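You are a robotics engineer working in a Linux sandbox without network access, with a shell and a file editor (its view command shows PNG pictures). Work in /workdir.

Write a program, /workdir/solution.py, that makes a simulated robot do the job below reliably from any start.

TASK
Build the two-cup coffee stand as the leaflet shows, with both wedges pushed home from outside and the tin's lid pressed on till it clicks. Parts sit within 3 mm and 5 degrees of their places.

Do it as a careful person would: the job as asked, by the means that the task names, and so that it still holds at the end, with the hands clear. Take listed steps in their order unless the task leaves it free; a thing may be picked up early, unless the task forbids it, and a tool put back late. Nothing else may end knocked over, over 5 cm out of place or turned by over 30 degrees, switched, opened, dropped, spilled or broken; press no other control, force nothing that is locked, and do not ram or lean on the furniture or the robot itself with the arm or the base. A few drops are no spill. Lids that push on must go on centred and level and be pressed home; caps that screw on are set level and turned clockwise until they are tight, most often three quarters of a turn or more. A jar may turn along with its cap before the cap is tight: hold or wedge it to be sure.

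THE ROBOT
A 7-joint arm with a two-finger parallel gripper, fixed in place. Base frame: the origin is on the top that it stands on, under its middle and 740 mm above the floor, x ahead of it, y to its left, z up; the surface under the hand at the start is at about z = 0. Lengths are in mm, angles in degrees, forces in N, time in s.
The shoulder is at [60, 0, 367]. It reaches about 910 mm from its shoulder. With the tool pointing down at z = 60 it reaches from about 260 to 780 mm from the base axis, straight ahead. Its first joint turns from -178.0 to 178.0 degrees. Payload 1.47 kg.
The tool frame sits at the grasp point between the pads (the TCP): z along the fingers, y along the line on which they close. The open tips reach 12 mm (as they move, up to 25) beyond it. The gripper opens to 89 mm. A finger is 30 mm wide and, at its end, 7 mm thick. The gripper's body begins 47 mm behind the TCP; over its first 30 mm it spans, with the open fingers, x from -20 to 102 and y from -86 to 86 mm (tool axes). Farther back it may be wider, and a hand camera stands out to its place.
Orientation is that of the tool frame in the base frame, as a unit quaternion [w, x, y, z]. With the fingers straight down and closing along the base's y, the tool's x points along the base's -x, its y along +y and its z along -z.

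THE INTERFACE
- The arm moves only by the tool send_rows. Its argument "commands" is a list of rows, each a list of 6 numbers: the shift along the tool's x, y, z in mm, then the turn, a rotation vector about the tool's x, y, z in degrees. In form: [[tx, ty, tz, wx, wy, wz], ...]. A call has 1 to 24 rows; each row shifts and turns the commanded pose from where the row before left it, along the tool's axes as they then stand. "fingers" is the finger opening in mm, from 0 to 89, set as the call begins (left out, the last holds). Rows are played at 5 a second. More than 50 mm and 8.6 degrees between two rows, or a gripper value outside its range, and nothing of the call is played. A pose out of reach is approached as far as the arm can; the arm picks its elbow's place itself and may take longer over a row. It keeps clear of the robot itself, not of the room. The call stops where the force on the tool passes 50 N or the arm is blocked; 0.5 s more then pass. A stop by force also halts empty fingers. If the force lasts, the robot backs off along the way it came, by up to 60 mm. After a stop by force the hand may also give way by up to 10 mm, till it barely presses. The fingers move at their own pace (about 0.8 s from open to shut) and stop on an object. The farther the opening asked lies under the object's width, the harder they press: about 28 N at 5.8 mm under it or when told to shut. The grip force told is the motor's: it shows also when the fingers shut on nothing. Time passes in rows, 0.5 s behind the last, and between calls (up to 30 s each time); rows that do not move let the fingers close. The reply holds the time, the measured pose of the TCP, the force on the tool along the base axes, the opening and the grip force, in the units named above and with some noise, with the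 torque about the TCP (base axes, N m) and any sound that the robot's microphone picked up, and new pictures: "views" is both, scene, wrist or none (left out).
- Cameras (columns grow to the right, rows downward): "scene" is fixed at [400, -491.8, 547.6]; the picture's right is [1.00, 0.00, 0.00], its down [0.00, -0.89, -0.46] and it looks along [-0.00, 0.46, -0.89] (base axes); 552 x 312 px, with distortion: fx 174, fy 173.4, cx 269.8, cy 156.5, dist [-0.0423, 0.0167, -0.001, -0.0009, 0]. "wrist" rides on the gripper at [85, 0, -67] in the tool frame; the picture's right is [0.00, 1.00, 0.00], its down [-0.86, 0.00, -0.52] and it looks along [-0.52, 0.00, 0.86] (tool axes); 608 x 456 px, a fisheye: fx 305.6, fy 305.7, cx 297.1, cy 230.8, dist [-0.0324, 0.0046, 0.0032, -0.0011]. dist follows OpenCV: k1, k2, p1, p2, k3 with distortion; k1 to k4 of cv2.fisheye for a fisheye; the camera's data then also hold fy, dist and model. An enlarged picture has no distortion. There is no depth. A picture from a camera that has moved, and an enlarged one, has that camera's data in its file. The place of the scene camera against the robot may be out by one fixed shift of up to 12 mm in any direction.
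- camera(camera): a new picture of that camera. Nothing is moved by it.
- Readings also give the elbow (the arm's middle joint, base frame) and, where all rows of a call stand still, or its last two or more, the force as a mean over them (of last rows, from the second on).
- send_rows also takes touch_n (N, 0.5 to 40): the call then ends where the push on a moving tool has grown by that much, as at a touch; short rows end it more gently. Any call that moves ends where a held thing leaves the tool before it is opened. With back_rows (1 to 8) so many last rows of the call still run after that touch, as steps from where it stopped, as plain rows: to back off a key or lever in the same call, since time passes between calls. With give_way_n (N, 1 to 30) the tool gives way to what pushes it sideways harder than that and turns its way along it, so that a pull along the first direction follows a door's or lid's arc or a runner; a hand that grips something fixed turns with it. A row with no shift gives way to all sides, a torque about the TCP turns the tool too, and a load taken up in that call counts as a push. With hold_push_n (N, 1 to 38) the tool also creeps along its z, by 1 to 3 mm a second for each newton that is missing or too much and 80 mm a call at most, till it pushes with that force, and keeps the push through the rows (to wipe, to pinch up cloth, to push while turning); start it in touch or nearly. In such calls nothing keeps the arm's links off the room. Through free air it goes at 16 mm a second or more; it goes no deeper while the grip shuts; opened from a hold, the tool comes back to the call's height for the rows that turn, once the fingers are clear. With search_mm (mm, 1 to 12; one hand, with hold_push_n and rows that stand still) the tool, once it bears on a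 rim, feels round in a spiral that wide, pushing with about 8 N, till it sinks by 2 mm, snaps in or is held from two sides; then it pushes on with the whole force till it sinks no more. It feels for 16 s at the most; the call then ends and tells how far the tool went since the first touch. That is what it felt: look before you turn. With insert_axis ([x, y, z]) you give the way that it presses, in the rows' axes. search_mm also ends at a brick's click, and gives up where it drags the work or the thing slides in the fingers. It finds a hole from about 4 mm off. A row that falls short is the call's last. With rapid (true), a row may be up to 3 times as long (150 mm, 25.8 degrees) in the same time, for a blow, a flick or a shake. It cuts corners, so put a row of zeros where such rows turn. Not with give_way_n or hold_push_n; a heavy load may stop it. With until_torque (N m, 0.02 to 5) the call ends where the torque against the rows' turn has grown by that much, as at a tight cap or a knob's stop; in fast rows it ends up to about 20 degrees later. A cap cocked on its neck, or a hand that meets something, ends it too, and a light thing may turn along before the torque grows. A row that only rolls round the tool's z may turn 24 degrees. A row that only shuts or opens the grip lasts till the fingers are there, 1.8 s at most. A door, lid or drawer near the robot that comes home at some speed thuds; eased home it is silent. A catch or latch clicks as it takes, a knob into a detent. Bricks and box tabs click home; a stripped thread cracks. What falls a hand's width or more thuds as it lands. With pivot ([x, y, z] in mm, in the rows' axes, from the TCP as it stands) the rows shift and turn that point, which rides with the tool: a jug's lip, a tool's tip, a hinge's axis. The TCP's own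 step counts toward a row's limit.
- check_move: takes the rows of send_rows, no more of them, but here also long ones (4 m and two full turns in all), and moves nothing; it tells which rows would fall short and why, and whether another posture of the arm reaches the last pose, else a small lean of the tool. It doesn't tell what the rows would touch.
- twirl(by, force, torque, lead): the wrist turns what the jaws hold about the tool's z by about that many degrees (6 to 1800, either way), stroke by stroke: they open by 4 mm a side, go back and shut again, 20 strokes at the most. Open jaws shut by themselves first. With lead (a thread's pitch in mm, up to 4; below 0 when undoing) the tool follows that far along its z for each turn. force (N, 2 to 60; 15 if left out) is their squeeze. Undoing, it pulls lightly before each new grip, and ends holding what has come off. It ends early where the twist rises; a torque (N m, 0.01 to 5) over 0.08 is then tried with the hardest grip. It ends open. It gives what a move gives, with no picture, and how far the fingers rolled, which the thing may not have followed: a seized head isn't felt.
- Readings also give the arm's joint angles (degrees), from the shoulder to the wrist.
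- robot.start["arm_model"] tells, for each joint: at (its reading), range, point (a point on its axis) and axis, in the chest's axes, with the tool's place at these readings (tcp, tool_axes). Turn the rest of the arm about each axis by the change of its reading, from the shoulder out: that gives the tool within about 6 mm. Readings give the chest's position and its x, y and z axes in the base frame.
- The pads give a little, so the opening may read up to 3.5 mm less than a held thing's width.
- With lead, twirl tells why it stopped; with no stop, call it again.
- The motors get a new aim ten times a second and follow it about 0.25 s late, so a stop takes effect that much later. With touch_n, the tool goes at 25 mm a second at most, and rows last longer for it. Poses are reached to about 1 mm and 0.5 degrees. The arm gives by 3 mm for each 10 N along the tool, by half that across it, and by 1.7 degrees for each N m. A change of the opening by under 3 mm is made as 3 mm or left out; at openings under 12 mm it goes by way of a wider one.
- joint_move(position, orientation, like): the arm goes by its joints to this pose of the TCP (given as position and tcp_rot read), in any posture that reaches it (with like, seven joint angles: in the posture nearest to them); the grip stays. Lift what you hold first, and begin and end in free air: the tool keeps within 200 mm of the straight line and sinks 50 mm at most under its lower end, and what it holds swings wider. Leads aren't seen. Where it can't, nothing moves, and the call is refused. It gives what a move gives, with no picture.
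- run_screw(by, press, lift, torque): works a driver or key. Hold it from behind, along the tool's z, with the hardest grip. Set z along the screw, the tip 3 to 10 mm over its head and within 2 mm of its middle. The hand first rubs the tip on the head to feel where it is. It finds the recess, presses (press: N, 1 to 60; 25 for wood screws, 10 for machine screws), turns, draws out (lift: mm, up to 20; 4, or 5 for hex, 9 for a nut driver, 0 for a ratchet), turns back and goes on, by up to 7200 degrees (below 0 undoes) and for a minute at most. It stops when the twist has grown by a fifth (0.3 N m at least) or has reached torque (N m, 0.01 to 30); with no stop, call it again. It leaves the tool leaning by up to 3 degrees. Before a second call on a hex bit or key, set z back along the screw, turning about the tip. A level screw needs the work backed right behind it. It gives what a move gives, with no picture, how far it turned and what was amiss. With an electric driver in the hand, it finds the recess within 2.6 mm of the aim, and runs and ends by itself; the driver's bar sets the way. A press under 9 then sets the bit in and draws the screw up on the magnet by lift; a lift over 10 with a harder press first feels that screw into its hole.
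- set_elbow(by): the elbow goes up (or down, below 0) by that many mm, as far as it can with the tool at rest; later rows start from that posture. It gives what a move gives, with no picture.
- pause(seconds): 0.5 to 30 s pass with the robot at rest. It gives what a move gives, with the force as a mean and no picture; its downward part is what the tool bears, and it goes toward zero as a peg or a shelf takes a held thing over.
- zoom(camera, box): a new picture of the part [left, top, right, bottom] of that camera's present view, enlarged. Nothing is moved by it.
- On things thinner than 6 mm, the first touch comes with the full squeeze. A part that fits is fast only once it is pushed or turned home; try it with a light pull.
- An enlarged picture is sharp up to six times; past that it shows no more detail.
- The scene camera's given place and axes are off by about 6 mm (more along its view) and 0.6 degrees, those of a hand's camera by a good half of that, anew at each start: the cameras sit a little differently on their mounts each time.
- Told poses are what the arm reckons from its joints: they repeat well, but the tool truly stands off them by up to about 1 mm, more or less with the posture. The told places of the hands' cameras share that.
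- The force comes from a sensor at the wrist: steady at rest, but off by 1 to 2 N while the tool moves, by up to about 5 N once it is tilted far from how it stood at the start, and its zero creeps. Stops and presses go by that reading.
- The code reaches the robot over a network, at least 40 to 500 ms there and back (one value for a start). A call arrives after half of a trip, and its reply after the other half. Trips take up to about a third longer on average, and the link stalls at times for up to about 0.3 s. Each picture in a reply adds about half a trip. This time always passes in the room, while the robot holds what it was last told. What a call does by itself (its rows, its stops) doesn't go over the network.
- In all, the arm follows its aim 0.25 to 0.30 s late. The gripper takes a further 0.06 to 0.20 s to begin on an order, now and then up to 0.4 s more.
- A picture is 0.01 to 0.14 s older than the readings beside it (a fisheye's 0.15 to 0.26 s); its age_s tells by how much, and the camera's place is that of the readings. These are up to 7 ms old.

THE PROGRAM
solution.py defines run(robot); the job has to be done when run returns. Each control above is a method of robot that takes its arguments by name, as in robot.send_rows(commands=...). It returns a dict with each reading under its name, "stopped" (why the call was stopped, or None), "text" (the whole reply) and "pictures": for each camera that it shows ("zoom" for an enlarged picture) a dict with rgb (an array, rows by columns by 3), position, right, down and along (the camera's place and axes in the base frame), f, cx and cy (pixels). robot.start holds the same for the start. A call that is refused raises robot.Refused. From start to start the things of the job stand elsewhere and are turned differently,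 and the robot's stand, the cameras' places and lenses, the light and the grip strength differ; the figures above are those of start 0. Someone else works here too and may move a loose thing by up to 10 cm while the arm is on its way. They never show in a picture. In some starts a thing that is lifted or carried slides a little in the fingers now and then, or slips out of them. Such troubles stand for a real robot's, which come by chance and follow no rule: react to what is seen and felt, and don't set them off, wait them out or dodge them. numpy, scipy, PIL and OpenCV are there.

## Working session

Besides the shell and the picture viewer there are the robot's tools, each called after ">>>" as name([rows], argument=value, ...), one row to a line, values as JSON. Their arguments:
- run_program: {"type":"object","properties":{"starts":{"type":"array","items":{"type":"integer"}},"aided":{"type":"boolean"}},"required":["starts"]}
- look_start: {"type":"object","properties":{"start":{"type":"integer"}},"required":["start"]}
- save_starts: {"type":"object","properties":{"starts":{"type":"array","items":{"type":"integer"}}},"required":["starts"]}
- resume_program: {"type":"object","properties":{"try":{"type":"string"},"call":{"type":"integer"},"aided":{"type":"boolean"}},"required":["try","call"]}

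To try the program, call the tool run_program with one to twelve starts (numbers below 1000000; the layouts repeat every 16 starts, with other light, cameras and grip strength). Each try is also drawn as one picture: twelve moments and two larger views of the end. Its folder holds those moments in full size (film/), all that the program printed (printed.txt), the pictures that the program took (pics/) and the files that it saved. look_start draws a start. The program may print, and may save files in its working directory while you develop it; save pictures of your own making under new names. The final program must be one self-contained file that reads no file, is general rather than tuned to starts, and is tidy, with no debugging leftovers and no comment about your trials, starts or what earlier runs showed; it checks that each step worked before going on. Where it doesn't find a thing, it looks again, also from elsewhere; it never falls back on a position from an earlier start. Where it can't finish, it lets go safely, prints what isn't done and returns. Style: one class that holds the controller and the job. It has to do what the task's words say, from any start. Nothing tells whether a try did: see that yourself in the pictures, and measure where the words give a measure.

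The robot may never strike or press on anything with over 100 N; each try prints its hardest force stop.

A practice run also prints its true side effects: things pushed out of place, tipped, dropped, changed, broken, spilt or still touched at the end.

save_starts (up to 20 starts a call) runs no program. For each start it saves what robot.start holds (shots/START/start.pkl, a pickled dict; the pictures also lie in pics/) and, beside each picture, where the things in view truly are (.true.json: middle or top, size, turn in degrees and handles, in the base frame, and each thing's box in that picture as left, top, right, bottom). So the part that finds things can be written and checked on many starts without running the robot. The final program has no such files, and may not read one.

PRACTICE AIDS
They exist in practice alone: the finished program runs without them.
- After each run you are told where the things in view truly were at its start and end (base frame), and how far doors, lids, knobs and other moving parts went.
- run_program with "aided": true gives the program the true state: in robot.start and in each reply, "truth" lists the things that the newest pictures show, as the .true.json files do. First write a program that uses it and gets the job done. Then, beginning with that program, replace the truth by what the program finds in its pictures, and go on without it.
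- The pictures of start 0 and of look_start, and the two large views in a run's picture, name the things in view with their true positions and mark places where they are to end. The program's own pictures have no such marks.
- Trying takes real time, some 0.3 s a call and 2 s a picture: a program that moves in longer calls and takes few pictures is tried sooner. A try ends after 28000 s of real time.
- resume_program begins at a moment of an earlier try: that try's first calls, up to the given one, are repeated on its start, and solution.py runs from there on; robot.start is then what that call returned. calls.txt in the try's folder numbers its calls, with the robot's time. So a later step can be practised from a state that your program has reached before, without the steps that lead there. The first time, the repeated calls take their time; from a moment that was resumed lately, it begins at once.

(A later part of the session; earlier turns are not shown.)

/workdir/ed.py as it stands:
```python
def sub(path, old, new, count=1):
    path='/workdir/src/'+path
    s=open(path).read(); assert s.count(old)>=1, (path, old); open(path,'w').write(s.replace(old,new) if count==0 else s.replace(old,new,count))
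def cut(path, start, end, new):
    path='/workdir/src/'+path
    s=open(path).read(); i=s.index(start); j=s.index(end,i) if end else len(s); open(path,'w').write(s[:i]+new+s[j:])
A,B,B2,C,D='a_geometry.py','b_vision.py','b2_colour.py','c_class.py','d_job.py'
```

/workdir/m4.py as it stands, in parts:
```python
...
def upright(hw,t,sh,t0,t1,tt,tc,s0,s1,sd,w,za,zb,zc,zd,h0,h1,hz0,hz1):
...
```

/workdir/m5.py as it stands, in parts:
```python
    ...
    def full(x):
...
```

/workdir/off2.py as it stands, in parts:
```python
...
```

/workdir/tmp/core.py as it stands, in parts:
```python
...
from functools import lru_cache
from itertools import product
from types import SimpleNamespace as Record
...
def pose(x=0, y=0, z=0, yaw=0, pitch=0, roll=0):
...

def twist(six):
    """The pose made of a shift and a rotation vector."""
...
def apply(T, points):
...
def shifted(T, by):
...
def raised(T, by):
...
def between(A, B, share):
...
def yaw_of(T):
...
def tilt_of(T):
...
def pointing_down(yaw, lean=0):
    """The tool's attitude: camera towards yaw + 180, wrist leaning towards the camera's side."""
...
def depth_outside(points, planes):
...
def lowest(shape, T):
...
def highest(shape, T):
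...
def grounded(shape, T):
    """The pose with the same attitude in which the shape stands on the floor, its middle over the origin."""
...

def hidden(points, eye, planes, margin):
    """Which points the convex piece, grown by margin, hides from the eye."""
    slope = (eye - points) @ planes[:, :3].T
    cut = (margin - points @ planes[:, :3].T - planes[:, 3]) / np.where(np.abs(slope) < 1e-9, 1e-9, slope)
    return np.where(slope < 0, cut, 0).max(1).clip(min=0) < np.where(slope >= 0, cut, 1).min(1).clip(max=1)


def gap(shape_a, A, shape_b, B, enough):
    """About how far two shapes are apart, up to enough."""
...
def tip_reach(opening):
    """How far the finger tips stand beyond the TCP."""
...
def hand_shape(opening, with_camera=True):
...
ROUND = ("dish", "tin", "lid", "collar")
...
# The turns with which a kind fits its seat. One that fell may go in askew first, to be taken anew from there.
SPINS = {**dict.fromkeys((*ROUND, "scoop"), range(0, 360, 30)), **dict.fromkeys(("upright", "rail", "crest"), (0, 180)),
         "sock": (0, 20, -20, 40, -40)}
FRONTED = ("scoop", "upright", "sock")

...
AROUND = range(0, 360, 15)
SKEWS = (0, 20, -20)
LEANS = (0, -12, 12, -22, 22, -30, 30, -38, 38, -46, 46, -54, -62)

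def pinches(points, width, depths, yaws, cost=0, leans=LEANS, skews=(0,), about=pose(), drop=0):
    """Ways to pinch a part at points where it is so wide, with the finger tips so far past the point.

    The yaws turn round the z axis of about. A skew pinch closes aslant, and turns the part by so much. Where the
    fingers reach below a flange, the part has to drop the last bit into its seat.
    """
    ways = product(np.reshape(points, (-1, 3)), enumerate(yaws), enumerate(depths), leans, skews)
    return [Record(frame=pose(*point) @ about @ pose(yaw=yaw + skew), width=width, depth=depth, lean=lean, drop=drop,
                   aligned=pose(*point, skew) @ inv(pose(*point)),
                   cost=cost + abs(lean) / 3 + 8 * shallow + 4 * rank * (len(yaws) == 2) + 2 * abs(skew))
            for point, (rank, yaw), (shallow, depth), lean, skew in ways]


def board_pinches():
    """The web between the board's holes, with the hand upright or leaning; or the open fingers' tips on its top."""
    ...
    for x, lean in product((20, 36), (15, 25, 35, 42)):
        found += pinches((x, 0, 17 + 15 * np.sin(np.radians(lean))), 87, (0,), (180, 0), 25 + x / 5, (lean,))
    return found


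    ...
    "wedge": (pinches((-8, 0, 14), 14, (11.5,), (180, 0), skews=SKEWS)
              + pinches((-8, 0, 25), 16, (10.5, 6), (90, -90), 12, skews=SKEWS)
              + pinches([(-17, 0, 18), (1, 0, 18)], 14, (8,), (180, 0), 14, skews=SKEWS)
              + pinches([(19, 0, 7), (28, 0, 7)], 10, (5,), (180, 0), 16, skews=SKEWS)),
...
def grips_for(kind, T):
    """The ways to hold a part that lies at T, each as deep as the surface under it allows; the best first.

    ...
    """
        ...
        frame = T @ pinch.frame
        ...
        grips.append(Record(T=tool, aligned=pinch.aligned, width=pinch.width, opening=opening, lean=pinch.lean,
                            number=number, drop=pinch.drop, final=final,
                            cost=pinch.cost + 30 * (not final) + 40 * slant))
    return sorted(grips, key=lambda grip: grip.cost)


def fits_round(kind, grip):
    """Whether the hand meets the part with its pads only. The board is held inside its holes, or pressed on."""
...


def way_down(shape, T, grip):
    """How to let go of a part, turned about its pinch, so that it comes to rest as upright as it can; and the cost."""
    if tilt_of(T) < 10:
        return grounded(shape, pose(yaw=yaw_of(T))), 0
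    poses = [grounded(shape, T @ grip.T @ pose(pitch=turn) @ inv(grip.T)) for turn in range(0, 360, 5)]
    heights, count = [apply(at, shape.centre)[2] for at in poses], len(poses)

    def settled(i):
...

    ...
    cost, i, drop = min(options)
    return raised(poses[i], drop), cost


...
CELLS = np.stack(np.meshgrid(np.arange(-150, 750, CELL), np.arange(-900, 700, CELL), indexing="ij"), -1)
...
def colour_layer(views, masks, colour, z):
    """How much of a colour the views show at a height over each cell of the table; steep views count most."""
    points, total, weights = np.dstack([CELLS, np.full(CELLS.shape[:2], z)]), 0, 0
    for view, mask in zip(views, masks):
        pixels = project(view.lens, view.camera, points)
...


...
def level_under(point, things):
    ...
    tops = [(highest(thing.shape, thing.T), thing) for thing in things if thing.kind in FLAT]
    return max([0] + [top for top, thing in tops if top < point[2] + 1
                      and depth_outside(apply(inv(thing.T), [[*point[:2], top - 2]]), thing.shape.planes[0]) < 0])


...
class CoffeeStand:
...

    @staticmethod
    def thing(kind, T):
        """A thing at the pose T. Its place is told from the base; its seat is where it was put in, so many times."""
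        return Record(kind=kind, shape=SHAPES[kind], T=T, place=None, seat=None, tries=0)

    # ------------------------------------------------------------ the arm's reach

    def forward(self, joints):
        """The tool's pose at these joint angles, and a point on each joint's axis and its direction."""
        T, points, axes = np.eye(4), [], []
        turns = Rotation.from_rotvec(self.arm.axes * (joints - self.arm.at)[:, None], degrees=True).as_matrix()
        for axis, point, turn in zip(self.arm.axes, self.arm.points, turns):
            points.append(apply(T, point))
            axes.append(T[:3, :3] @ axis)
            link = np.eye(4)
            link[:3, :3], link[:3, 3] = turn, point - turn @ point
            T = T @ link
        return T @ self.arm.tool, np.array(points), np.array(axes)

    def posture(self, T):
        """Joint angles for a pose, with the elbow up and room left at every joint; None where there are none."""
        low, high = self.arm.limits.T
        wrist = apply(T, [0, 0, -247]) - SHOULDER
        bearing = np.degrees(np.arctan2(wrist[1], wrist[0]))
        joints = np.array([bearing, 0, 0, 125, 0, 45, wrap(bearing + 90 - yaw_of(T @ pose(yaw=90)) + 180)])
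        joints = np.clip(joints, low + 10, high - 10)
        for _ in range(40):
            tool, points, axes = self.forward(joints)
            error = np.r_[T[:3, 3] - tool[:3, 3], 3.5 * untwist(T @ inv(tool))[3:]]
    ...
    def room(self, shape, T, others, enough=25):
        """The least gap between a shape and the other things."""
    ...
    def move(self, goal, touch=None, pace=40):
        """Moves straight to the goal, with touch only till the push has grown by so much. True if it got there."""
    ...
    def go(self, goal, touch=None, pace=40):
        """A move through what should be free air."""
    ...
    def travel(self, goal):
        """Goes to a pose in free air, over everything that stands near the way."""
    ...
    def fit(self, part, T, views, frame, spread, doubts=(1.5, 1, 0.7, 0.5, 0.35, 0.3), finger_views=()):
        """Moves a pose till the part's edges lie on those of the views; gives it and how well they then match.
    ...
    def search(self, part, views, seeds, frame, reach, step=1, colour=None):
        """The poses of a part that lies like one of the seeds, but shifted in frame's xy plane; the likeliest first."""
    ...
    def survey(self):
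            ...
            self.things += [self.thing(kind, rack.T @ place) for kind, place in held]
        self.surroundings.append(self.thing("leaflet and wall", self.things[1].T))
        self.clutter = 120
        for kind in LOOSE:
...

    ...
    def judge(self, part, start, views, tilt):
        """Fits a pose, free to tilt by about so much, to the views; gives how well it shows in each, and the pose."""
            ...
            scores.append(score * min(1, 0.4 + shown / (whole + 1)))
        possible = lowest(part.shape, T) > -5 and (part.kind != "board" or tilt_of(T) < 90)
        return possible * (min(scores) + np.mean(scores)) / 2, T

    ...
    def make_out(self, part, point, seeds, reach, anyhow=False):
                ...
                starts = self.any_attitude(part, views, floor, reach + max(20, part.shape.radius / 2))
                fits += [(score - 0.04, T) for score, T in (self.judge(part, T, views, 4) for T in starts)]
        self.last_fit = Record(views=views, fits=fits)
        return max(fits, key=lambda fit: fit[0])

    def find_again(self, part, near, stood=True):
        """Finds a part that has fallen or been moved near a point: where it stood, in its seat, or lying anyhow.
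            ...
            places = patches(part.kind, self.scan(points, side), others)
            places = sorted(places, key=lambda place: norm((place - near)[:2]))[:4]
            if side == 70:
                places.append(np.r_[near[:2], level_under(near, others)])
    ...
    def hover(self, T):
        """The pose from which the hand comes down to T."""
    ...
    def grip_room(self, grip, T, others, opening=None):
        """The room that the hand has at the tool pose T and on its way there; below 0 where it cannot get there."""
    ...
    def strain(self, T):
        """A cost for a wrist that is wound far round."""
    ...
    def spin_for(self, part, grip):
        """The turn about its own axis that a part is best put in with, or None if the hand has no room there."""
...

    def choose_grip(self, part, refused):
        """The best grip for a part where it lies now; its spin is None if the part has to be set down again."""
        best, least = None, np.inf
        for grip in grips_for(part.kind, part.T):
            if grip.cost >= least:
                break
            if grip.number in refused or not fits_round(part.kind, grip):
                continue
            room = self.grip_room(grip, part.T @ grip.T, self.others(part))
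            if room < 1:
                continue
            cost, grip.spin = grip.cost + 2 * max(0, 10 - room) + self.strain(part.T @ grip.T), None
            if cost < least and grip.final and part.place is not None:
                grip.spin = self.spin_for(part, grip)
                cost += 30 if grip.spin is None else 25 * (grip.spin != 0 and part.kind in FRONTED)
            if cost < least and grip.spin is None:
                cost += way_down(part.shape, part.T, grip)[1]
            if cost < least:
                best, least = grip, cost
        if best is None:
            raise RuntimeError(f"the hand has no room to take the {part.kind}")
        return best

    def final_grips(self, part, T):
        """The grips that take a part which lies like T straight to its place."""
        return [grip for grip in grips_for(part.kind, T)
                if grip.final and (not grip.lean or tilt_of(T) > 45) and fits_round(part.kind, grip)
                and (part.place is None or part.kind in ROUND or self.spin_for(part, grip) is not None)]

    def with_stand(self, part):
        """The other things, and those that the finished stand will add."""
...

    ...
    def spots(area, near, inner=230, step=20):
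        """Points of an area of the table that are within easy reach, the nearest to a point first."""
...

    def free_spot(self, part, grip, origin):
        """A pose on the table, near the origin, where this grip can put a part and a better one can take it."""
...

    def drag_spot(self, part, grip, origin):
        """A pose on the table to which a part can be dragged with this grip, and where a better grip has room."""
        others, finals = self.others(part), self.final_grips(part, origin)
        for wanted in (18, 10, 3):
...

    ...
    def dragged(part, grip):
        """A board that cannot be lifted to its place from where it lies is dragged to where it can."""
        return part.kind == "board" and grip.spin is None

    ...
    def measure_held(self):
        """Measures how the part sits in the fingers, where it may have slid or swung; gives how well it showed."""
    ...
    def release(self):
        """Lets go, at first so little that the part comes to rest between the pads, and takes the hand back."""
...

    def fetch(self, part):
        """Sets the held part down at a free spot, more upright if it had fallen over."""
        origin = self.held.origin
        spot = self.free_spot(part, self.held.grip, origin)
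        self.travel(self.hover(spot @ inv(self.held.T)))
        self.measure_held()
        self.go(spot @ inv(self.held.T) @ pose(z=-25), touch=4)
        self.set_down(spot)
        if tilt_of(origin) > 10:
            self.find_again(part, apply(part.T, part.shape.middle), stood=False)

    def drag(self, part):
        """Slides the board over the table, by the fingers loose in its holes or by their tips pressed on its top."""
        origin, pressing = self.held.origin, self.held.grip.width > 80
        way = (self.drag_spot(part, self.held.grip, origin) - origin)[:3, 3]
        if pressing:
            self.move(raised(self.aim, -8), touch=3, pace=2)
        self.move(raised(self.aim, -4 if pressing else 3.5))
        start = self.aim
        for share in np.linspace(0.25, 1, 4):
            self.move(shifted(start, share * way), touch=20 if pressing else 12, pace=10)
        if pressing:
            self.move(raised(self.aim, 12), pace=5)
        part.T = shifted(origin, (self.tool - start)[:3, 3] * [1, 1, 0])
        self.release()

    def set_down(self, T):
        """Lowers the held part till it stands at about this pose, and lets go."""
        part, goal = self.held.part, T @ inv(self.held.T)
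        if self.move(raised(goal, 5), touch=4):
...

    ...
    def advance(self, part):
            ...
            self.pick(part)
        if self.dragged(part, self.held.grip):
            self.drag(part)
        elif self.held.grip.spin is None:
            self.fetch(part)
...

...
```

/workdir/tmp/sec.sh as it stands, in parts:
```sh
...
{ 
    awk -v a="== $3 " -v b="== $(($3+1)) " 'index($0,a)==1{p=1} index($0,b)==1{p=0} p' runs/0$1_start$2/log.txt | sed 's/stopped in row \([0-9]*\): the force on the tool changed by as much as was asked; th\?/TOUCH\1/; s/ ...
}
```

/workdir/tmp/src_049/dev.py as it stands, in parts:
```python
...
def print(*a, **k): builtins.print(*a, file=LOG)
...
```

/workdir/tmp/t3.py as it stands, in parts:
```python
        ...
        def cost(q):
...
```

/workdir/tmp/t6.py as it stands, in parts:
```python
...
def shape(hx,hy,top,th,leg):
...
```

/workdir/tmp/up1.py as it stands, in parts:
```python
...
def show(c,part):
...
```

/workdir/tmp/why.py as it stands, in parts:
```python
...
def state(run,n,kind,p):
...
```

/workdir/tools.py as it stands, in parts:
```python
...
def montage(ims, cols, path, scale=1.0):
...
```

```bash
cd /workdir && cp -r src tmp/src_050 && python - <<'E'
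from ed import *
sub(A,'''SPINS = {**dict.fromkeys((*ROUND, "scoop"), range(0, 360, 30)), **dict.fromkeys(("upright", "rail", "crest"), (0, 180)),
         "sock": (0, 20, -20, 40, -40)}
FRONTED = ("scoop", "upright", "sock")''','''SPINS = {**dict.fromkeys((*ROUND, "scoop"), range(0, 360, 30)), **dict.fromkeys(("rail", "crest"), (0, 180)),
         "sock": (0, 20, -20, 40, -40)}
FRONTED = ("scoop", "sock")''')
sub(A,'pinches((-8, 0, 25), 16, (10.5, 6), (90, -90), 12, skews=SKEWS)','pinches((-8, 0, 25), 16, (10.5, 6), (90, -90), 12, skews=SKEWS)\n              + pinches((-8, 0, 31), 16, (12,), (90, -90), 20)')
E
cat tmp/up1.py | head -40; cat tmp/cover2.py
```

```text
import sys; sys.path.insert(0,'/workdir')
from offline import *
def staged(kind,last=False):
    step=[i for i,(k,_) in enumerate(STEPS) if k==kind][-last]
    c=layout(0)
    for k,place in STEPS[:step]:
        parts=[t for t in c.things if t.kind==k and t.place is None]
        if not parts: c.things.append(c.thing(k,pose())); parts=[c.things[-1]]
        part=min(parts,key=lambda t:norm((t.T-c.base.T@place)[:2,3])); part.place=place; part.T=c.base.T@place
    for w,p in zip([t for t in c.things if t.kind=='wedge' and t.place is None],((100,-520),(280,-560))): w.T=pose(*p)
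    part=min([t for t in c.things if t.kind==kind and t.place is None],key=lambda t:t.T[1,3]); part.place=STEPS[step][1]
    return c,part
def show(c,part):
    out=[]; t=time.time(); g0=c.choose_grip
    def cg(*a):
        g=g0(*a); out.append(f'spin{g.spin} sl{abs((part.T@g.T)[2,1]):.1f} w{g.width} rel{180-tilt_of(g.T):.0f}'); return g
    c.choose_grip=cg; was=six(part.T).round()
    take(c,part,out); del c.choose_grip
    print('   ',was,' '.join(out)[:210],f'{time.time()-t:.0f}s',flush=True)
if __name__=='__main__':
    c,part=staged('upright')
    for p in ([409.81,-93.55,24,-2.92,56.56,-11.45],[399.52,-96.09,26.93,-2.03,71.48,1.28],[407.33,-99.61,24.13,-6.68,61.49,-8.3],[486.21,-123.13,18.45,-5.64,29.31,-89.28],[413.52,-94.62,21.16,-1.89,53.01,0.34]):
        part.T=pose(*p); show(c,part)
from offline import *
kinds=sys.argv[1].split(','); rng=np.random.default_rng(0); N=int(sys.argv[2])
for kind in kinds:
    step=[i for i,(k,_) in enumerate(STEPS) if k==kind][-1]
    c=layout(0)
    for k,place in STEPS[:step]:
        parts=[t for t in c.things if t.kind==k and t.place is None]
        if not parts: c.things.append(c.thing(k,pose())); parts=[c.things[-1]]
        parts[0].place=place; parts[0].T=c.base.T@place
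    for w,p in zip([t for t in c.things if t.kind=='wedge' and t.place is None],((100,-520),(280,-560))): w.T=pose(*p)
    part=[t for t in c.things if t.kind==kind and t.place is None][0]; part.place=STEPS[step][1]
    for r,rest in enumerate(rests(kind)):
        if tilt_of(rest)<3 and kind not in('crest','scoop'): continue
        print(kind,'rest',r,'down',(-rest[2,:3]).round(2),'h',round(apply(rest,part.shape.centre)[2],1))
        if apply(rest,part.shape.centre)[2]>1.6*min(apply(R,part.shape.centre)[2] for R in rests(kind)) and kind not in ROUND: continue
        for n in range(N):
            while True:
                p=rng.uniform([130,-650],[480,-50]) if kind not in('rail','upright','crest','scoop') else rng.uniform([200,-350],[520,150])
                T=pose(*p,0,rng.uniform(0,360))@rest
                if c.room(part.shape,T,c.others(part))>3: break
            part.T=T; out=[]; t=time.time(); g0=c.choose_grip
            def cg(*a):
                g=g0(*a); out.append(f'spin{g.spin} sl{abs((part.T@g.T)[2,1]):.1f} w{g.width}'); return g
            c.choose_grip=cg
            take(c,part,out); del c.choose_grip
            print('   ',p.round(),round(yaw_of(T@inv(rest))),' '.join(out)[:210],f'{time.time()-t:.0f}s',flush=True)
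```

```bash
cd /workdir && python - <<'E'
from ed import *
cut(D,'    def free_spot(','    def drag_spot(','''    @staticmethod
    def righting_grips(part, T):
        """Some grips with which a part that lies like T can be set down more upright."""
        grips = (grip for grip in grips_for(part.kind, T) if tilt_of(T) > 45 and fits_round(part.kind, grip)
                 and way_down(part.shape, T, grip)[1] < tilt_of(T) - 45)
        return list(islice(grips, 10))

    def free_spot(self, part, grip, origin):
        """A pose on the table, near the origin, where this grip can put a part and a better one can take it."""
        others, crowd = self.others(part), self.with_stand(part)
        attitude, _, rest = way_down(part.shape, origin, grip)
        betters = self.final_grips(part, rest) + self.righting_grips(part, rest)
        for area, inner, wanted in ((self.field, 400, 45), (self.field, 400, 25), (self.field, 400, 12),
                                    (self.table, 230, 25), (self.table, 230, 5)):
            for spot in self.spots(area, origin[:3, 3], inner):
                for turn in sorted(range(-150, 181, 30), key=abs):
                    T, lying = pose(*spot, 0, turn) @ attitude, pose(*spot, 0, turn) @ rest
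                    if self.room(part.shape, T, crowd, wanted) < wanted:
                        if part.shape.radius > 60:
                            continue
                        break
                    if self.grip_room(grip, T @ grip.T, others) > min(wanted, 10) - 2 and (not betters or any(
                            self.grip_room(better, lying @ better.T, crowd) > min(wanted, 20) - 2
                            for better in betters)):
                        return T
        raise RuntimeError(f"there is no free spot for the {part.kind}")

''')
sub(A,'from itertools import product','from itertools import islice, product')
sub(A,'''    """How to let go of a part, turned about its pinch, so that it comes to rest as upright as it can; and the cost."""
    if tilt_of(T) < 10:
        return grounded(shape, pose(yaw=yaw_of(T))), 0
''','''    """How to let go of a part, turned about its pinch, so that it comes to rest as upright as it can.

    Gives that pose, its cost, and the pose at rest.
    """
    standing = grounded(shape, pose(yaw=yaw_of(T)))
    if tilt_of(T) < 10:
        return standing, 0, standing
''')
sub(A,'    return raised(poses[i], drop), cost','    return raised(poses[i], drop), cost, poses[settled(i)]')
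sub(B2,'''    points, total, weights = np.dstack([CELLS, np.full(CELLS.shape[:2], z)]), 0, 0
''','''    points = np.dstack([CELLS, np.full(CELLS.shape[:2], z)])
    total = weights = np.zeros(CELLS.shape[:2])
''')
E
grep -n "way_down" src/*.py offline.py tmp/*.py | grep -v core.py | cut -c1-150
cat > tmp/t1.py <<'E'
import sys; sys.path.insert(0,'/workdir'); sys.path.insert(0,'/workdir/tmp')
from why import *
from up1 import show
for run,n,kind,p in (('27',211,'wedge',[184.5,-601.3,6.9,51,3.3,90.4]),('27',211,'wedge',[298.9,-531.9,7.2,79.3,3.6,90.1]),('27',211,'wedge',[324.9,-541.7,8.6,50.9,-5.6,90.5]),
   ('40',53,'cup',[216.1,-362.7,58.1,-51.8,0.2,-179.4]),('20',118,'upright',[450.6,129.4,44.6,-0.8,57.2,0.8]),('30',78,'scoop',[350.81,68.18,5.25,-159.21,83.08,-57.64])):
    c,part=state('runs/050_start'+run,n,kind,p); show(c,part)
E
python tmp/t1.py
```

```text
src/a_geometry.py:463:def way_down(shape, T, grip):
src/d_job.py:60:                cost += way_down(part.shape, part.T, grip)[1]
src/d_job.py:89:                 and way_down(part.shape, T, grip)[1] < tilt_of(T) - 45)
src/d_job.py:95:        attitude, _, rest = way_down(part.shape, origin, grip)
tmp/e3.py:5:        attitude = way_down(part.shape, origin, grip)[0]
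tmp/solution_044.py:427:def way_down(shape, T, grip):
tmp/solution_044.py:1273:                cost += way_down(part.shape, part.T, grip)[1]
tmp/solution_044.py:1301:        attitude = way_down(part.shape, origin, grip)[0]
tmp/wl.py:8:        w=way_down(part.shape,part.T,g)
    [ 184. -601.    7.   51.    3.   90.] spinNone sl0.1 w16 rel102 <tilt 90 drop 0> wedge[#81 l-12 r25->173,-616 1s] spinNone sl0.1 w16 rel60 <tilt 16 drop 0> wedge[#252 l-30 r18->174,-620 1s] spin0 sl0.0 w14 rel0 2s
    [ 299. -532.    7.   79.    4.   90.] spinNone sl0.1 w16 rel112 <tilt 90 drop 0> wedge[#168 l22 r22->173,-576 2s] spinNone sl0.1 w16 rel60 <tilt 16 drop 0> wedge[#252 l-30 r25->173,-600 1s] spin0 sl0.0 w14 rel0 3s
    [ 325. -542.    9.   51.   -6.   90.] spinNone sl0.1 w16 rel120 <tilt 90 drop 0> wedge[#93 l-30 r24->169,-601 1s] spinNone sl0.1 w16 rel90 <tilt 26 drop 0> wedge[#234 l0 r15->144,-592 1s] spin0 sl0.0 w14 rel0 2s
    [ 216. -363.   58.  -52.    0. -179.] spinNone sl0.0 w56 rel158 <tilt 95 drop 0> cup[#563 l22 r4->6,-466 1s] spinNone sl0.0 w56 rel83 <tilt 20 drop 0> cup[#548 l12 r18->43,-461 1s] spin0 sl0.0 w56 rel0 2s
    [451. 129.  45.  -1.  57.   1.] spinNone sl0.0 w18 rel57 <tilt 3 drop 0> upright[#234 l0 r5->179,-395 2s] spin0 sl0.0 w18 rel0 upright(#13 l0 r25) 2s
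    [ 351.   68.    5. -159.   83.  -58.] !!the hand has no room to take the scoop [351.  68.] 0s
```

```bash
cd /workdir && python - <<'E'
from ed import *
sub(A,'''    heights, count = [apply(at, shape.centre)[2] for at in poses], len(poses)
''','''    poses = [at if tilt_of(at) > 15 else grounded(shape, pose(yaw=yaw_of(at))) for at in poses]
    heights, count = [apply(at, shape.centre)[2] for at in poses], len(poses)
''')
E
for f in runs/*/log.txt; do awk -v f=$f '/TEST DROP/{td=NR} /^TROUBLE.*slipped/{ if (NR-td>4 || !td) {k=$5; getline; getline; s=$0; print f, k, substr(s,index(s,"near"))} }' $f; done | sed 's/runs\///; s/\/log.txt//' | sort -k1,1 | cut -c1-110; grep -l "slipped" runs/*/printed.txt | xargs grep -H "Trying again" | cut -c1-120
```

```text
029_start10 crest FIND AGAIN crest [ 349.97 -215.96  224.25    0.1    -0.37    0.19]
029_start12 dish FIND AGAIN dish [ 293.32 -574.21   71.6     1.63   -0.1     0.06]
029_start12 dish FIND AGAIN dish [ 295.31 -576.9    71.8     0.74   -0.01   -0.26]
029_start5 cup FIND AGAIN cup [ 181.55 -379.43  155.8    12.92   -0.     -0.  ]
029_start5 dish FIND AGAIN dish [ 278.25 -477.03   56.8     1.23    0.11    0.2 ]
029_start7 dish FIND AGAIN dish [ 321.68 -630.16   71.8     6.74   -0.     -0.26]
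032_start20 collar FIND AGAIN collar [ 204.36 -591.76   38.58    1.87   -0.04    0.08]
032_start20 collar FIND AGAIN collar [ 260.37 -580.36  236.1     2.05    0.2    -0.11]
032_start22 collar FIND AGAIN collar [ 265.61 -558.73   83.19   -1.68   -0.1     0.08]
032_start23 upright FIND AGAIN upright [441.08 195.03 109.64   0.25  -0.23   0.11]
032_start23 wedge FIND AGAIN wedge [ 299.81 -549.66   80.04   -0.24   -0.1     0.14]
035_start20 board near [267.64  99.6   19.  ]
035_start20 collar near [ 261.8  -580.96  283.2 ]
035_start20 dish near [ 291.72 -508.9    63.8 ]
035_start21 scoop near [ 411.13 -200.3   334.3 ]
039_start33 crest    #837 t1343.5 send_ {'touch_n': 15} p[446.0, 60.5, 100.9] F[0.0, -0.4, -0.6] w0.0/22.8 q[1
039_start33 crest    #861 t1388.2 send_ {'touch_n': 15} p[446.3, 60.9, 96.7] F[-0.1, -0.2, -0.5] w0.0/20.2 q[1
039_start33 crest    #885 t1432.4 send_ {'touch_n': 15} p[446.4, 61.0, 101.1] F[-0.4, -0.2, -0.8] w0.0/22.6 q[
039_start33 crest    #909 t1477.1 send_ {'touch_n': 15} p[445.8, 60.8, 101.5] F[-0.2, -0.6, -1.0] w0.0/23.1 q[
039_start33 wedge  v134 base ok 0.97 at [ 313.3 -250.6   27.8    0.     0.     0. ] d [-0.9  0.9 -0.  -0.   0.
039_start35 collar  v339 base ok 0.97 at [ 315.2 -249.5   27.8   -0.     0.     0. ] d [ 0.3  0.3 -0.  -0.   0
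039_start35 dish  v32 base ok 0.91 at [ 315.1 -249.9   27.8   -0.2    0.     0. ] d [ 0.4  0.1  0.   0.   0.  
050_start20 upright  v112 base ok 0.85 at [ 315.7 -250.4   27.8   -0.    -0.    -0. ] d [-0.1  0.  -0.  -0.  -
050_start29 board  v123 base ok 0.87 at [ 314.8 -249.3   27.8    0.     0.     0. ] d [ 0.5  0.5  0.   0.   0.
050_start29 dish  v37 base ok 0.91 at [ 314.8 -248.9   27.8    0.1    0.     0. ] d [0.3 0.7 0.  0.  0.  0. ]
runs/044_start47/printed.txt:Trying again, since the cup slipped out of the fingers.
runs/044_start47/printed.txt:Trying again, since the board slipped out of the fingers.
runs/044_start47/printed.txt:Trying again, since the board slipped out of the fingers.
```

```bash
cd /workdir && cat > tmp/cases.py <<'E'
import sys,re; sys.path.insert(0,'/workdir'); sys.path.insert(0,'/workdir/tmp')
from why import *
from up1 import show
def cases(pattern='no room|no free spot'):
    out=[]
    for f in sorted(glob.glob('runs/0[3-9]*/log.txt')):
        view=None; found=None; seen=set()
        for l in open(f):
            m=re.search(r' make_out v\[(\d+), (\d+)\] (\w+) .*-> ([\d.]+)',l)
            if m: view=int(m[2]); score=float(m[4])
            m=re.match(r'FOUND \[(.*)\]',l)
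            if m: found=[float(x) for x in m[1].split()]
            m=re.match(rf'TROUBLE.*(?:{pattern}).* the (\w+) \|',l)
            if m and found and m[1] not in seen and os.path.exists(f[:-7]+f'v{view:03d}.pkl'):
                seen.add(m[1]); out.append((f[:-8],view,m[1],found))
    return out
if __name__=='__main__':
    for run,n,kind,p in cases():
        print(run[5:],n,kind,end='')
        try: c,part=state(run,n,kind,p); show(c,part)
        except Exception as e: print(' ERR',repr(e))
E
python tmp/cases.py; du -sh runs; df -h /workdir | tail -1
```

```text
2.9G	runs
/dev/vda        252G  4.4G   77G   6% /Traceback (most recent call last):
  File "/workdir/tmp/cases.py", line 18, in <module>
    for run,n,kind,p in cases():
                        ~~~~~^^
  File "/workdir/tmp/cases.py", line 14, in cases
    if m and found and m[1] not in seen and os.path.exists(f[:-7]+f'v{view:03d}.pkl'):
                                                                     ^^^^^^^^^^
TypeError: unsupported format string passed to NoneType.__format__
```

```bash
cd /workdir && sed -i 's/if m and found and m\[1\]/if m and found and view and m[1]/' tmp/cases.py && python tmp/cases.py
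```

```text
045_start16 144 upright    [ 570.  -86.   29. -176.   90.   91.] !!the hand has no room to take the upright [570. -86.] 0s
045_start19 87 upright    [400. -96.  27.  -2.  71.   1.] spinNone sl0.0 w18 rel83 <tilt 91 drop 0> upright[#209 l-12 r23->151,-213 4s] spin0 sl0.0 w18 rel61 upright(#6 l30 r25) 4s
045_start22 81 upright    [ 407. -100.   24.   -7.   61.   -8.] spinNone sl0.1 w18 rel62 <tilt 0 drop 0> upright[#221 l0 r4->160,-400 3s] spin0 sl0.0 w18 rel0 3s
045_start25 179 upright    [ 486. -123.   18.   -6.   29.  -89.] !!the hand has no room to take the upright [ 486. -123.] 0s
045_start28 95 upright    [414. -95.  21.  -2.  53.   0.] spin0 sl0.0 w18 rel65 upright(#184 l12 r25) 0s
045_start37 109 upright    [416.  -1.  23.   1.  53.   0.] spin0 sl0.0 w18 rel65 upright(#184 l12 r24) 0s
047_start22 83 upright    [300. -17.  35. -50. -24.  96.] spinNone sl0.4 w34 rel108 <tilt 91 drop 0> upright[#379 l12 r7->242,-542 3s] spin0 sl0.4 w46 rel61 upright(#83 l-30 r17) 3s
050_start27 110 tin    [ 297. -172.   91.  -14.   -1.  176.] !!the hand has no room to take the tin [ 297. -172.] 1s
050_start27 334 crest    [ 408. -546.    3.   -7.   90.  -23.] !!the hand has no room to take the crest [ 408. -546.] 0s
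050_start29 146 wedge    [ 116. -134.    8.  162.    3.  -90.] spinNone sl0.1 w16 rel60 <tilt 16 drop -0> wedge[#253 l30 r12->200,-453 1s] spin0 sl0.0 w14 rel0 1s
050_start30 78 scoop    [ 351.   68.    5. -159.   83.  -58.] !!the hand has no room to take the scoop [351.  68.] 0s
050_start31 119 rail    [290. 125.   4.  75. -90. 102.] !!the hand has no room to take the rail [290. 125.] 0s
050_start31 131 board ERR ValueError('max() iterable argument is empty')
050_start40 52 cup    [ 217. -362.   58.  -60.    0. -179.] spinNone sl0.0 w56 rel158 <tilt 95 drop 0> cup[#563 l22 r2->3,-458 1s] spinNone sl0.0 w56 rel95 <tilt 30 drop 0> cup[#546 l0 r25->37,-458 1s] spin0 sl0.0 w56 rel0 2s
050_start40 160 crest    [ 420. -169.    9.  179.   59.   -3.] !!the hand has no room to take the crest [ 420. -169.] 0s
```

```bash
cd /workdir && for a in "runs/050_start30 78 scoop [350.81,68.18,5.25,-159.21,83.08,-57.64]" "runs/050_start31 119 rail [290,125,4,75,-90,102]" "runs/050_start40 160 crest [420,-169,9,179,59,-3]" "runs/045_start25 179 upright [486,-123,18,-6,29,-89]"; do echo $a; python tmp/why.py $a | tr '\n' ';'; echo; done; python - <<'E'
import glob,cv2
from tools import montage
fs=[glob.glob(p)[0] for p in ('runs/050_start30/f077*.jpg','runs/050_start30/f078*.jpg','runs/050_start31/f118*.jpg','runs/050_start31/f119*.jpg','runs/050_start40/f159*.jpg','runs/050_start40/f160*.jpg','runs/045_start25/f178*.jpg','runs/045_start25/f179*.jpg')]
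montage([cv2.imread(f)[...,::-1] for f in fs],4,'tmp/a.png',0.55)
E
```

```text
runs/050_start30 78 scoop [350.81,68.18,5.25,-159.21,83.08,-57.64]
low -0.4030642061852596;[-1.  0. 98.] 34 cup 2;[-1.  0. 98.] 34 parts rack 10;[-1.  0. 98.] 34 rail 8;[ 0.  0. 46.] 10 base 2;[ 0.  0. 46.] 10 cup 2;[ 0.  0. 46.] 10 parts rack 32;[ 0.  0. 46.] 10 rail 24;[ 0.  0. 46.] 10 upright 12;[ 0.  0. 66.] 10 parts rack 6;[ 0.  0. 66.] 10 rail 6;[ 0.  0. 66.] 10 self 8;
runs/050_start31 119 rail [290,125,4,75,-90,102]
low -2.930988785010413e-14;[  0. -60.  24.] 48 parts rack 25;[  0. -60.  24.] 48 self 1;[ 0.  0. 24.] 48 parts rack 21;[ 0.  0. 24.] 48 self 2;[ 0.  0. 24.] 48 upright 3;[ 0. 60. 24.] 48 parts rack 19;[ 0. 60. 24.] 48 self 1;[ 0. 60. 24.] 48 upright 6;
runs/050_start40 160 crest [420,-169,9,179,59,-3]
low -0.28258890268501347;[ 0.  0. 26.] 83 board 6;[ 0.  0. 26.] 83 dish 1;[ 0.  0. 26.] 83 rail 5;[ 0.  0. 26.] 83 self 14;
runs/045_start25 179 upright [486,-123,18,-6,29,-89]
low -3.9298574720389183;[ -9.   0. 180.] 28 leaflet and wall 10;[ -9.   0. 180.] 28 self 16;[  0.   0. -17.] 34 leaflet and wall 2;
```

View /workdir/tmp/a.png

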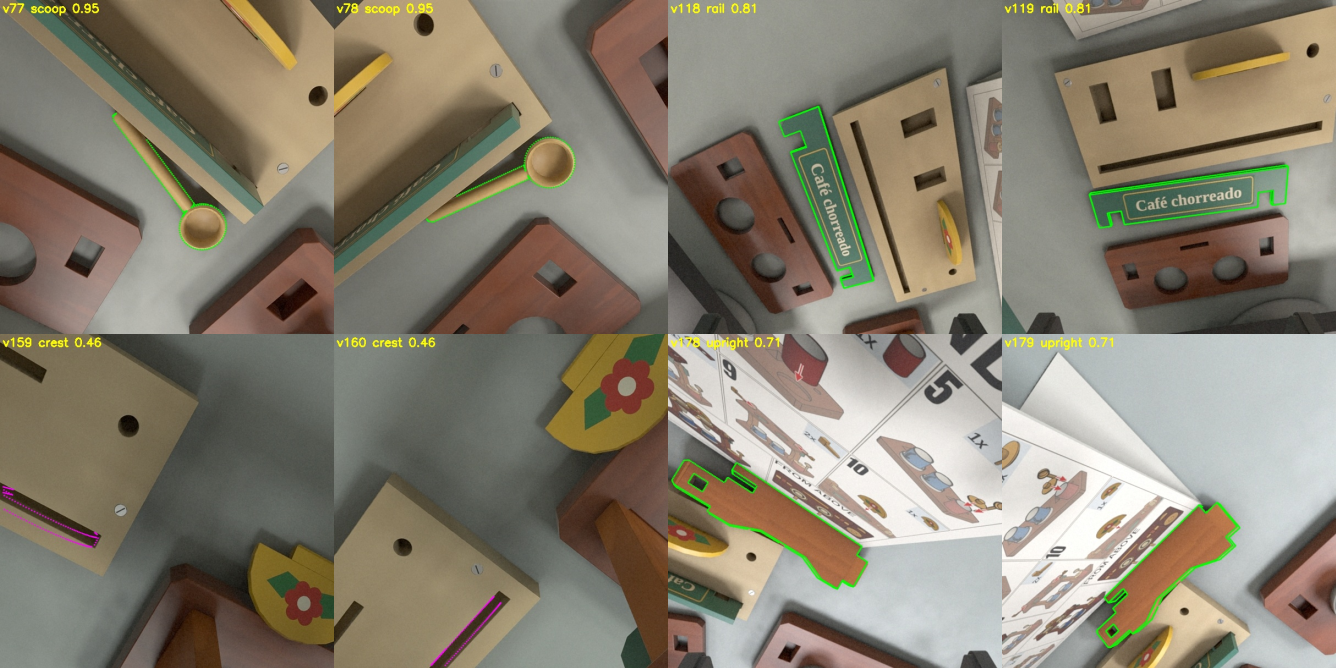

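```bash
cd /workdir && python - <<'E'
from ed import *
sub(A,'from itertools import islice, product','from itertools import chain, islice, product')
sub(A,'''def pinches(points, width, depths, yaws, cost=0, leans=LEANS, skews=(0,), about=pose(), drop=0):''','''def pinches(points, width, depths, yaws, cost=0, leans=LEANS, skews=(0,), about=pose(), drop=0, on_top=False):''')
sub(A,'''                   aligned=pose(*point, skew) @ inv(pose(*point)),
''','''                   aligned=pose(*point, skew) @ inv(pose(*point)), on_top=on_top,
''')
sub(A,'''        found += pinches((x, 0, 17 + 15 * np.sin(np.radians(lean))), 87, (0,), (180, 0), 25 + x / 5, (lean,))
''','''        z = 17 + 15 * np.sin(np.radians(lean))
        found += pinches((x, 0, z), 87, (0,), (180, 0), 25 + x / 5, (lean,), on_top=True)
''')
sub(A,'''                            number=number, drop=pinch.drop, final=final,
''','''                            number=number, drop=pinch.drop, final=final, on_top=pinch.on_top,
''')
sub(A,'''def fits_round(kind, grip):''','''def top_grips(shape, T):
    """The ways to set the shut finger tips on a fallen part that cannot be pinched where it lies, to drag it."""
    hand, over = hand_shape(2), pose(*apply(T, shape.centre)[:2], highest(shape, T) + 12)
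    for yaw, lean in product(AROUND, (0, -20, 20, -40)) if tilt_of(T) > 10 else ():
        tool = over @ pointing_down(yaw, lean) @ pose(-12 * np.sign(lean), 0, -tip_reach(2))
        for _ in range(3):
            tool = raised(tool, 2 - gap(hand, tool, shape, T, 25))
        yield Record(T=inv(T) @ tool, aligned=pose(), width=2, opening=3.5, lean=lean, number=(yaw, lean), drop=0,
                     final=False, on_top=True, cost=500)


def fits_round(kind, grip):''')
cut(D,'    def choose_grip(','    def final_grips(','''    def choose_grip(self, part, refused):
        """The best grip for a part where it lies now; its spin is None if the part has to be set down again."""
        best, least, others = None, np.inf, self.others(part)
        for grip in chain(grips_for(part.kind, part.T), top_grips(part.shape, part.T)):
            if grip.cost >= least:
                break
            if grip.number in refused or not fits_round(part.kind, grip):
                continue
            T = part.T @ grip.T
            room = self.grip_room(grip, T, others)
            if room < 1 and grip.opening > grip.width + 7:
                grip.opening, grip.cost = grip.width + 7, grip.cost + 80
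                room = self.grip_room(grip, T, others)
            if room < 1:
                continue
            cost, grip.spin = grip.cost + 2 * max(0, 10 - room) + self.strain(T), None
            if cost < least and grip.final and part.place is not None:
                grip.spin = self.spin_for(part, grip)
                cost += 30 if grip.spin is None else 25 * (grip.spin != 0 and part.kind in FRONTED)
            if cost < least and grip.spin is None:
                cost += abs(grip.lean) / 4 if grip.width < 3 else way_down(part.shape, part.T, grip)[1]
            if cost < least:
                best, least = grip, cost
        if best is None:
            raise RuntimeError(f"the hand has no room to take the {part.kind}")
        return best

''')
cut(D,'    @staticmethod\n    def righting_grips(','    def free_spot(','')
sub(D,'''    def with_stand(self, part):''','''    def better_grips(self, part, T):
        """The final grips for a part that lies like T, and some with which it can be set down more upright."""
        righting = (grip for grip in grips_for(part.kind, T) if tilt_of(T) > 45 and fits_round(part.kind, grip)
                    and way_down(part.shape, T, grip)[1] < tilt_of(T) - 45)
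        return self.final_grips(part, T) + list(islice(righting, 10))

    def with_stand(self, part):''')
sub(D,'betters = self.final_grips(part, rest) + self.righting_grips(part, rest)','betters = self.better_grips(part, rest)')
cut(D,'        others, finals = self.others(part), self.final_grips(part, origin)','        raise RuntimeError(f"there is no free spot for the {part.kind}")\n\n    # ---','''        others, betters = self.others(part), self.better_grips(part, origin)
        middle, hand = apply(origin, part.shape.middle), hand_shape(grip.width)
        for wanted in (18, 10, 3):
            for spot in self.spots(self.table, middle, 230, 10)[:400]:
                T = shifted(origin, [*(spot - middle[:2]), 0])
                way = [(between(origin, T, share), share * wanted) for share in (1, 0.6, 0.3)]
                if (all(self.room(part.shape, at, others) > need for at, need in way)
                        and all(self.room(hand, at @ grip.T, others) > 0 for at, _ in way)
                        and self.grip_room(grip, T @ grip.T, others) > 2
                        and any(self.grip_room(better, T @ better.T, others) > min(wanted, 10) for better in betters)):
                    return T
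''')
sub(D,'''        """A board that cannot be lifted to its place from where it lies is dragged to where it can."""
        return part.kind == "board" and grip.spin is None''','''        """A board that cannot be lifted to its place from where it lies is dragged, too, to where it can."""
        return grip.on_top or part.kind == "board" and grip.spin is None''')
cut(D,'    def fetch(self, part):','    def set_down(','''    def fetch(self, part):
        """Brings the held part to a free spot, and sets it down more upright if it had fallen over."""
        origin, grip = self.held.origin, self.held.grip
        if self.dragged(part, grip):
            self.drag(part, (self.drag_spot(part, grip, origin) - origin)[:3, 3])
        else:
            spot = self.free_spot(part, grip, origin)
            self.travel(self.hover(spot @ inv(self.held.T)))
            self.measure_held()
            self.go(spot @ inv(self.held.T) @ pose(z=-25), touch=4)
            self.set_down(spot)
        if tilt_of(origin) > 10:
            self.find_again(part, apply(part.T, part.shape.middle), stood=False)

    def drag(self, part, way):
        """Slides a part over the table, by the fingers loose in its holes or by their tips pressed on its top."""
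        on_top = self.held.grip.on_top
        if on_top:
            self.move(raised(self.aim, -8), touch=3, pace=2)
        self.move(raised(self.aim, -4 if on_top else 3.5))
        start = self.aim
        for share in np.linspace(0.25, 1, 4):
            self.move(shifted(start, share * way), touch=20 if on_top else 12, pace=10)
        if on_top:
            self.move(raised(self.aim, 12), pace=5)
        part.T = shifted(self.held.origin, (self.tool - start)[:3, 3] * [1, 1, 0])
        self.release()

''')
sub(D,'''        if self.dragged(part, self.held.grip):
            self.drag(part)
        elif self.held.grip.spin is None:''','''        if self.held.grip.spin is None:''')
E
python tmp/cases.py
```

```text
045_start16 144 upright    [ 570.  -86.   29. -176.   90.   91.] !!the hand has no room to take the upright [570. -86.] 1s
045_start19 87 upright    [400. -96.  27.  -2.  71.   1.] spinNone sl0.0 w18 rel83 <tilt 91 drop 0> upright[#209 l-12 r23->151,-213 4s] spin0 sl0.0 w18 rel61 upright(#6 l30 r25) 4s
045_start22 81 upright    [ 407. -100.   24.   -7.   61.   -8.] spinNone sl0.1 w18 rel62 <tilt 0 drop 0> upright[#221 l0 r4->160,-400 3s] spin0 sl0.0 w18 rel0 3s
045_start25 179 upright    [ 486. -123.   18.   -6.   29.  -89.] spinNone sl0.0 w2 rel73 !!there is no free spot for the upright [ 486. -123.] 3s
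045_start28 95 upright    [414. -95.  21.  -2.  53.   0.] spin0 sl0.0 w18 rel65 upright(#184 l12 r25) 0s
045_start37 109 upright    [416.  -1.  23.   1.  53.   0.] spin0 sl0.0 w18 rel65 upright(#184 l12 r24) 0s
047_start22 83 upright    [300. -17.  35. -50. -24.  96.] spinNone sl0.4 w34 rel108 <tilt 91 drop 0> upright[#379 l12 r7->242,-542 3s] spin0 sl0.4 w46 rel61 upright(#83 l-30 r17) 3s
050_start27 110 tin    [ 297. -172.   91.  -14.   -1.  176.] spinNone sl0.0 w2 rel176 !!there is no free spot for the tin [ 297. -172.] 4s
050_start27 334 crest    [ 408. -546.    3.   -7.   90.  -23.] !!the hand has no room to take the crest [ 408. -546.] 1s
050_start29 146 wedge    [ 116. -134.    8.  162.    3.  -90.] spinNone sl0.1 w16 rel60 <tilt 16 drop -0> wedge[#253 l30 r12->200,-453 1s] spin0 sl0.0 w14 rel0 1s
050_start30 78 scoop    [ 351.   68.    5. -159.   83.  -58.] spinNone sl0.0 w2 rel90 <tilt 86 drop -0> scoop[#(180, 20) l20 r11->343,123 6s] spin150 sl0.2 w10 rel48 scoop(#372 l38 r1) 8s
050_start31 119 rail    [290. 125.   4.  75. -90. 102.] spin180 sl0.0 w48 rel90 rail(#39 l0 r2) 1s
050_start31 131 board ERR ValueError('max() iterable argument is empty')
050_start40 52 cup    [ 217. -362.   58.  -60.    0. -179.] spinNone sl0.0 w56 rel158 <tilt 95 drop 0> cup[#563 l22 r2->3,-458 2s] spinNone sl0.0 w56 rel95 <tilt 30 drop 0> cup[#546 l0 r25->37,-458 1s] spin0 sl0.0 w56 rel0 3s
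050_start40 160 crest    [ 420. -169.    9.  179.   59.   -3.] spinNone sl0.0 w2 rel79 !!there is no free spot for the crest [ 420. -169.] 3s
```

```bash
cd /workdir && python - <<'E'
from ed import *
cut(D,'        others, betters = self.others(part), self.better_grips(part, origin)','        raise RuntimeError(f"there is no free spot for the {part.kind}")\n\n    # ---','''        others, middle, hand = self.others(part), apply(origin, part.shape.middle), hand_shape(grip.width)
        betters = self.final_grips(part, origin) if part.kind == "board" else [
            better for better in grips_for(part.kind, origin) if abs(better.lean) < 15 and fits_round(part.kind, better)]
        for wanted in (18, 10, 3):
            for spot in self.spots(self.table, middle, 230, 10)[:400]:
                T = shifted(origin, [*(spot - middle[:2]), 0])
                way = [(between(origin, T, share), share ** 2 * wanted) for share in (1, 0.6, 0.3)]
                if (all(self.room(part.shape, at, others) > need for at, need in way)
                        and all(self.room(hand, at @ grip.T, others) > 0 for at, _ in way)
                        and self.grip_room(grip, T @ grip.T, others) > 2
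                        and any(self.grip_room(better, T @ better.T, others) > min(wanted, 10) for better in betters)):
                    return T
''')
cut(D,'    def better_grips(','    def with_stand(','''    @staticmethod
    def righting_grips(part, T):
        """Some grips with which a part that lies like T can be set down more upright."""
        grips = (grip for grip in grips_for(part.kind, T) if tilt_of(T) > 45 and fits_round(part.kind, grip)
                 and way_down(part.shape, T, grip)[1] < tilt_of(T) - 45)
        return list(islice(grips, 10))

''')
sub(D,'betters = self.better_grips(part, rest)','betters = self.final_grips(part, rest) + self.righting_grips(part, rest)')

# looking
sub(C,'''        possible = lowest(part.shape, T) > -5 and (part.kind != "board" or tilt_of(T) < 90)
''','''        middles = [apply(other.T, other.shape.middle) for other in self.others(part)]
        taken = norm(middles - apply(T, part.shape.middle), axis=1).min() < 13
        possible = not taken and lowest(part.shape, T) > -5 and (part.kind != "board" or tilt_of(T) < 90)
''')
sub(C,'''                fits += [(score - 0.04, T) for score, T in (self.judge(part, T, views, 4) for T in starts)]
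''','''                fits += [(score - 0.04, T) for score, T in (self.judge(part, T, views, 4) for T in starts)]
            score, T = max(fits, key=lambda fit: fit[0])
            if anyhow and score > 0.3:
                fits += [self.judge(part, twin, views, 1) for twin in half_turns(part.shape, T)]
''')
sub(C,'''            places = sorted(places, key=lambda place: norm((place - near)[:2]))[:4]
''','''            places = [place for place in places if not covers(self.leaflet, place)]
            places = sorted(places, key=lambda place: norm((place - near)[:2]))[:4]
''')
sub(C,'''        self.surroundings.append(self.thing("leaflet and wall", self.things[1].T))
''','''        self.surroundings.append(self.thing("leaflet and wall", self.things[1].T))
''')
sub(C,'if not covers(self.leaflet, place)]','if not any(contains(thing, place) for thing in self.surroundings)]')
sub(A,'''def hidden(points, eye, planes, margin):''','''def half_turns(shape, T):
    """The poses in which a shape looks much the same as at T, but lies the other way round."""
    return [T @ pose(*shape.centre) @ twist([0, 0, 0, *axis]) @ pose(*-shape.centre) for axis in 180 * np.eye(3)]


def contains(thing, point):
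    return any(depth_outside(apply(inv(thing.T), [point]), planes)[0] < 0 for planes in thing.shape.planes)


def hidden(points, eye, planes, margin):''')
sub(B2,'''    return max([0] + [top for top, thing in tops if top < point[2] + 1
                      and depth_outside(apply(inv(thing.T), [[*point[:2], top - 2]]), thing.shape.planes[0]) < 0])''','''    return max([0] + [top for top, thing in tops if top < point[2] + 1 and contains(thing, [*point[:2], top - 2])])''')
E
awk 'length>120{print FILENAME": "FNR}' src/[a-d]_*.py src/b2*.py; python tmp/cases.py | grep -v "upright"; cat tmp/any3.py
```

```text
src/d_job.py: 120
050_start27 110 tin    [ 297. -172.   91.  -14.   -1.  176.] spinNone sl0.0 w2 rel176 !!there is no free spot for the tin [ 297. -172.] 3s
050_start27 334 crest    [ 408. -546.    3.   -7.   90.  -23.] !!the hand has no room to take the crest [ 408. -546.] 1s
050_start29 146 wedge    [ 116. -134.    8.  162.    3.  -90.] spinNone sl0.1 w16 rel60 <tilt 16 drop -0> wedge[#253 l30 r12->200,-453 1s] spin0 sl0.0 w14 rel0 1s
050_start30 78 scoop    [ 351.   68.    5. -159.   83.  -58.] spinNone sl0.0 w2 rel90 <tilt 86 drop -0> scoop[#(180, 20) l20 r11->343,123 4s] spin150 sl0.2 w10 rel48 scoop(#372 l38 r1) 6s
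050_start31 119 rail    [290. 125.   4.  75. -90. 102.] spin180 sl0.0 w48 rel90 rail(#39 l0 r2) 1s
050_start31 131 board ERR ValueError('max() iterable argument is empty')
050_start40 52 cup    [ 217. -362.   58.  -60.    0. -179.] spinNone sl0.0 w56 rel158 <tilt 95 drop 0> cup[#563 l22 r2->3,-458 2s] spinNone sl0.0 w56 rel95 <tilt 30 drop 0> cup[#546 l0 r25->37,-458 1s] spin0 sl0.0 w56 rel0 3s
050_start40 160 crest    [ 420. -169.    9.  179.   59.   -3.] spinNone sl0.0 w2 rel79 !!there is no free spot for the crest [ 420. -169.] 3s
import sys; sys.path.insert(0,'/workdir')
from off2 import *
CASES=[(16,83,[513,-75,9],[409.81,-93.55,24,-2.92,56.56,-11.45]),(16,91,[532,-84,9],None),(16,103,[516,-104,9],None),(16,113,[459,-81,9],None),(16,125,[466,-92,9],None),(16,117,[549,-51,9],None),
 (25,85,[561,-48,9],[486.21,-123.13,18.45,-5.64,29.31,-89.28]),(25,94,[560,-69,9],None),(25,104,[569,-36,9],None),(28,85,[555,-99,9],[413.52,-94.62,21.16,-1.89,53.01,0.34]),(37,100,[537,-41,9],[415.97,-0.91,22.9,1.17,53.05,0.35])]
truth=None
for i,(s,n,point,t) in enumerate(CASES):
    truth=t or truth
    if i%2!=int(sys.argv[1]): continue
    c=layout(5 if s==37 else 0); V=[loadview(f'runs/045_start{s}',k) for k in (n,n+1)]
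    for v in V: v.camera=v.saved_camera
    c.things=[c.thing(k,T) for k,T,p in V[0].things]
    part=min([t for t in c.things if t.kind=='upright'],key=lambda t:t.T[1,3])
    t0=time.time(); point=np.array(point,float); TT=pose(*truth)
    starts=c.any_attitude(part,V,np.r_[point[:2],0],float(sys.argv[2]))
    fits=[c.judge(part,T,V,4) for T in starts]; sc,T=max(fits,key=lambda f:f[0])
    print(s,n,'off',(apply(TT,part.shape.middle)-point).round(),f'{sc:.2f} true {c.judge(part,TT,V,4)[0]:.2f}','err',np.abs(apply(T-TT,part.shape.corners)).max().round(),six(T).round(),f'{time.time()-t0:.0f}s',flush=True)
```

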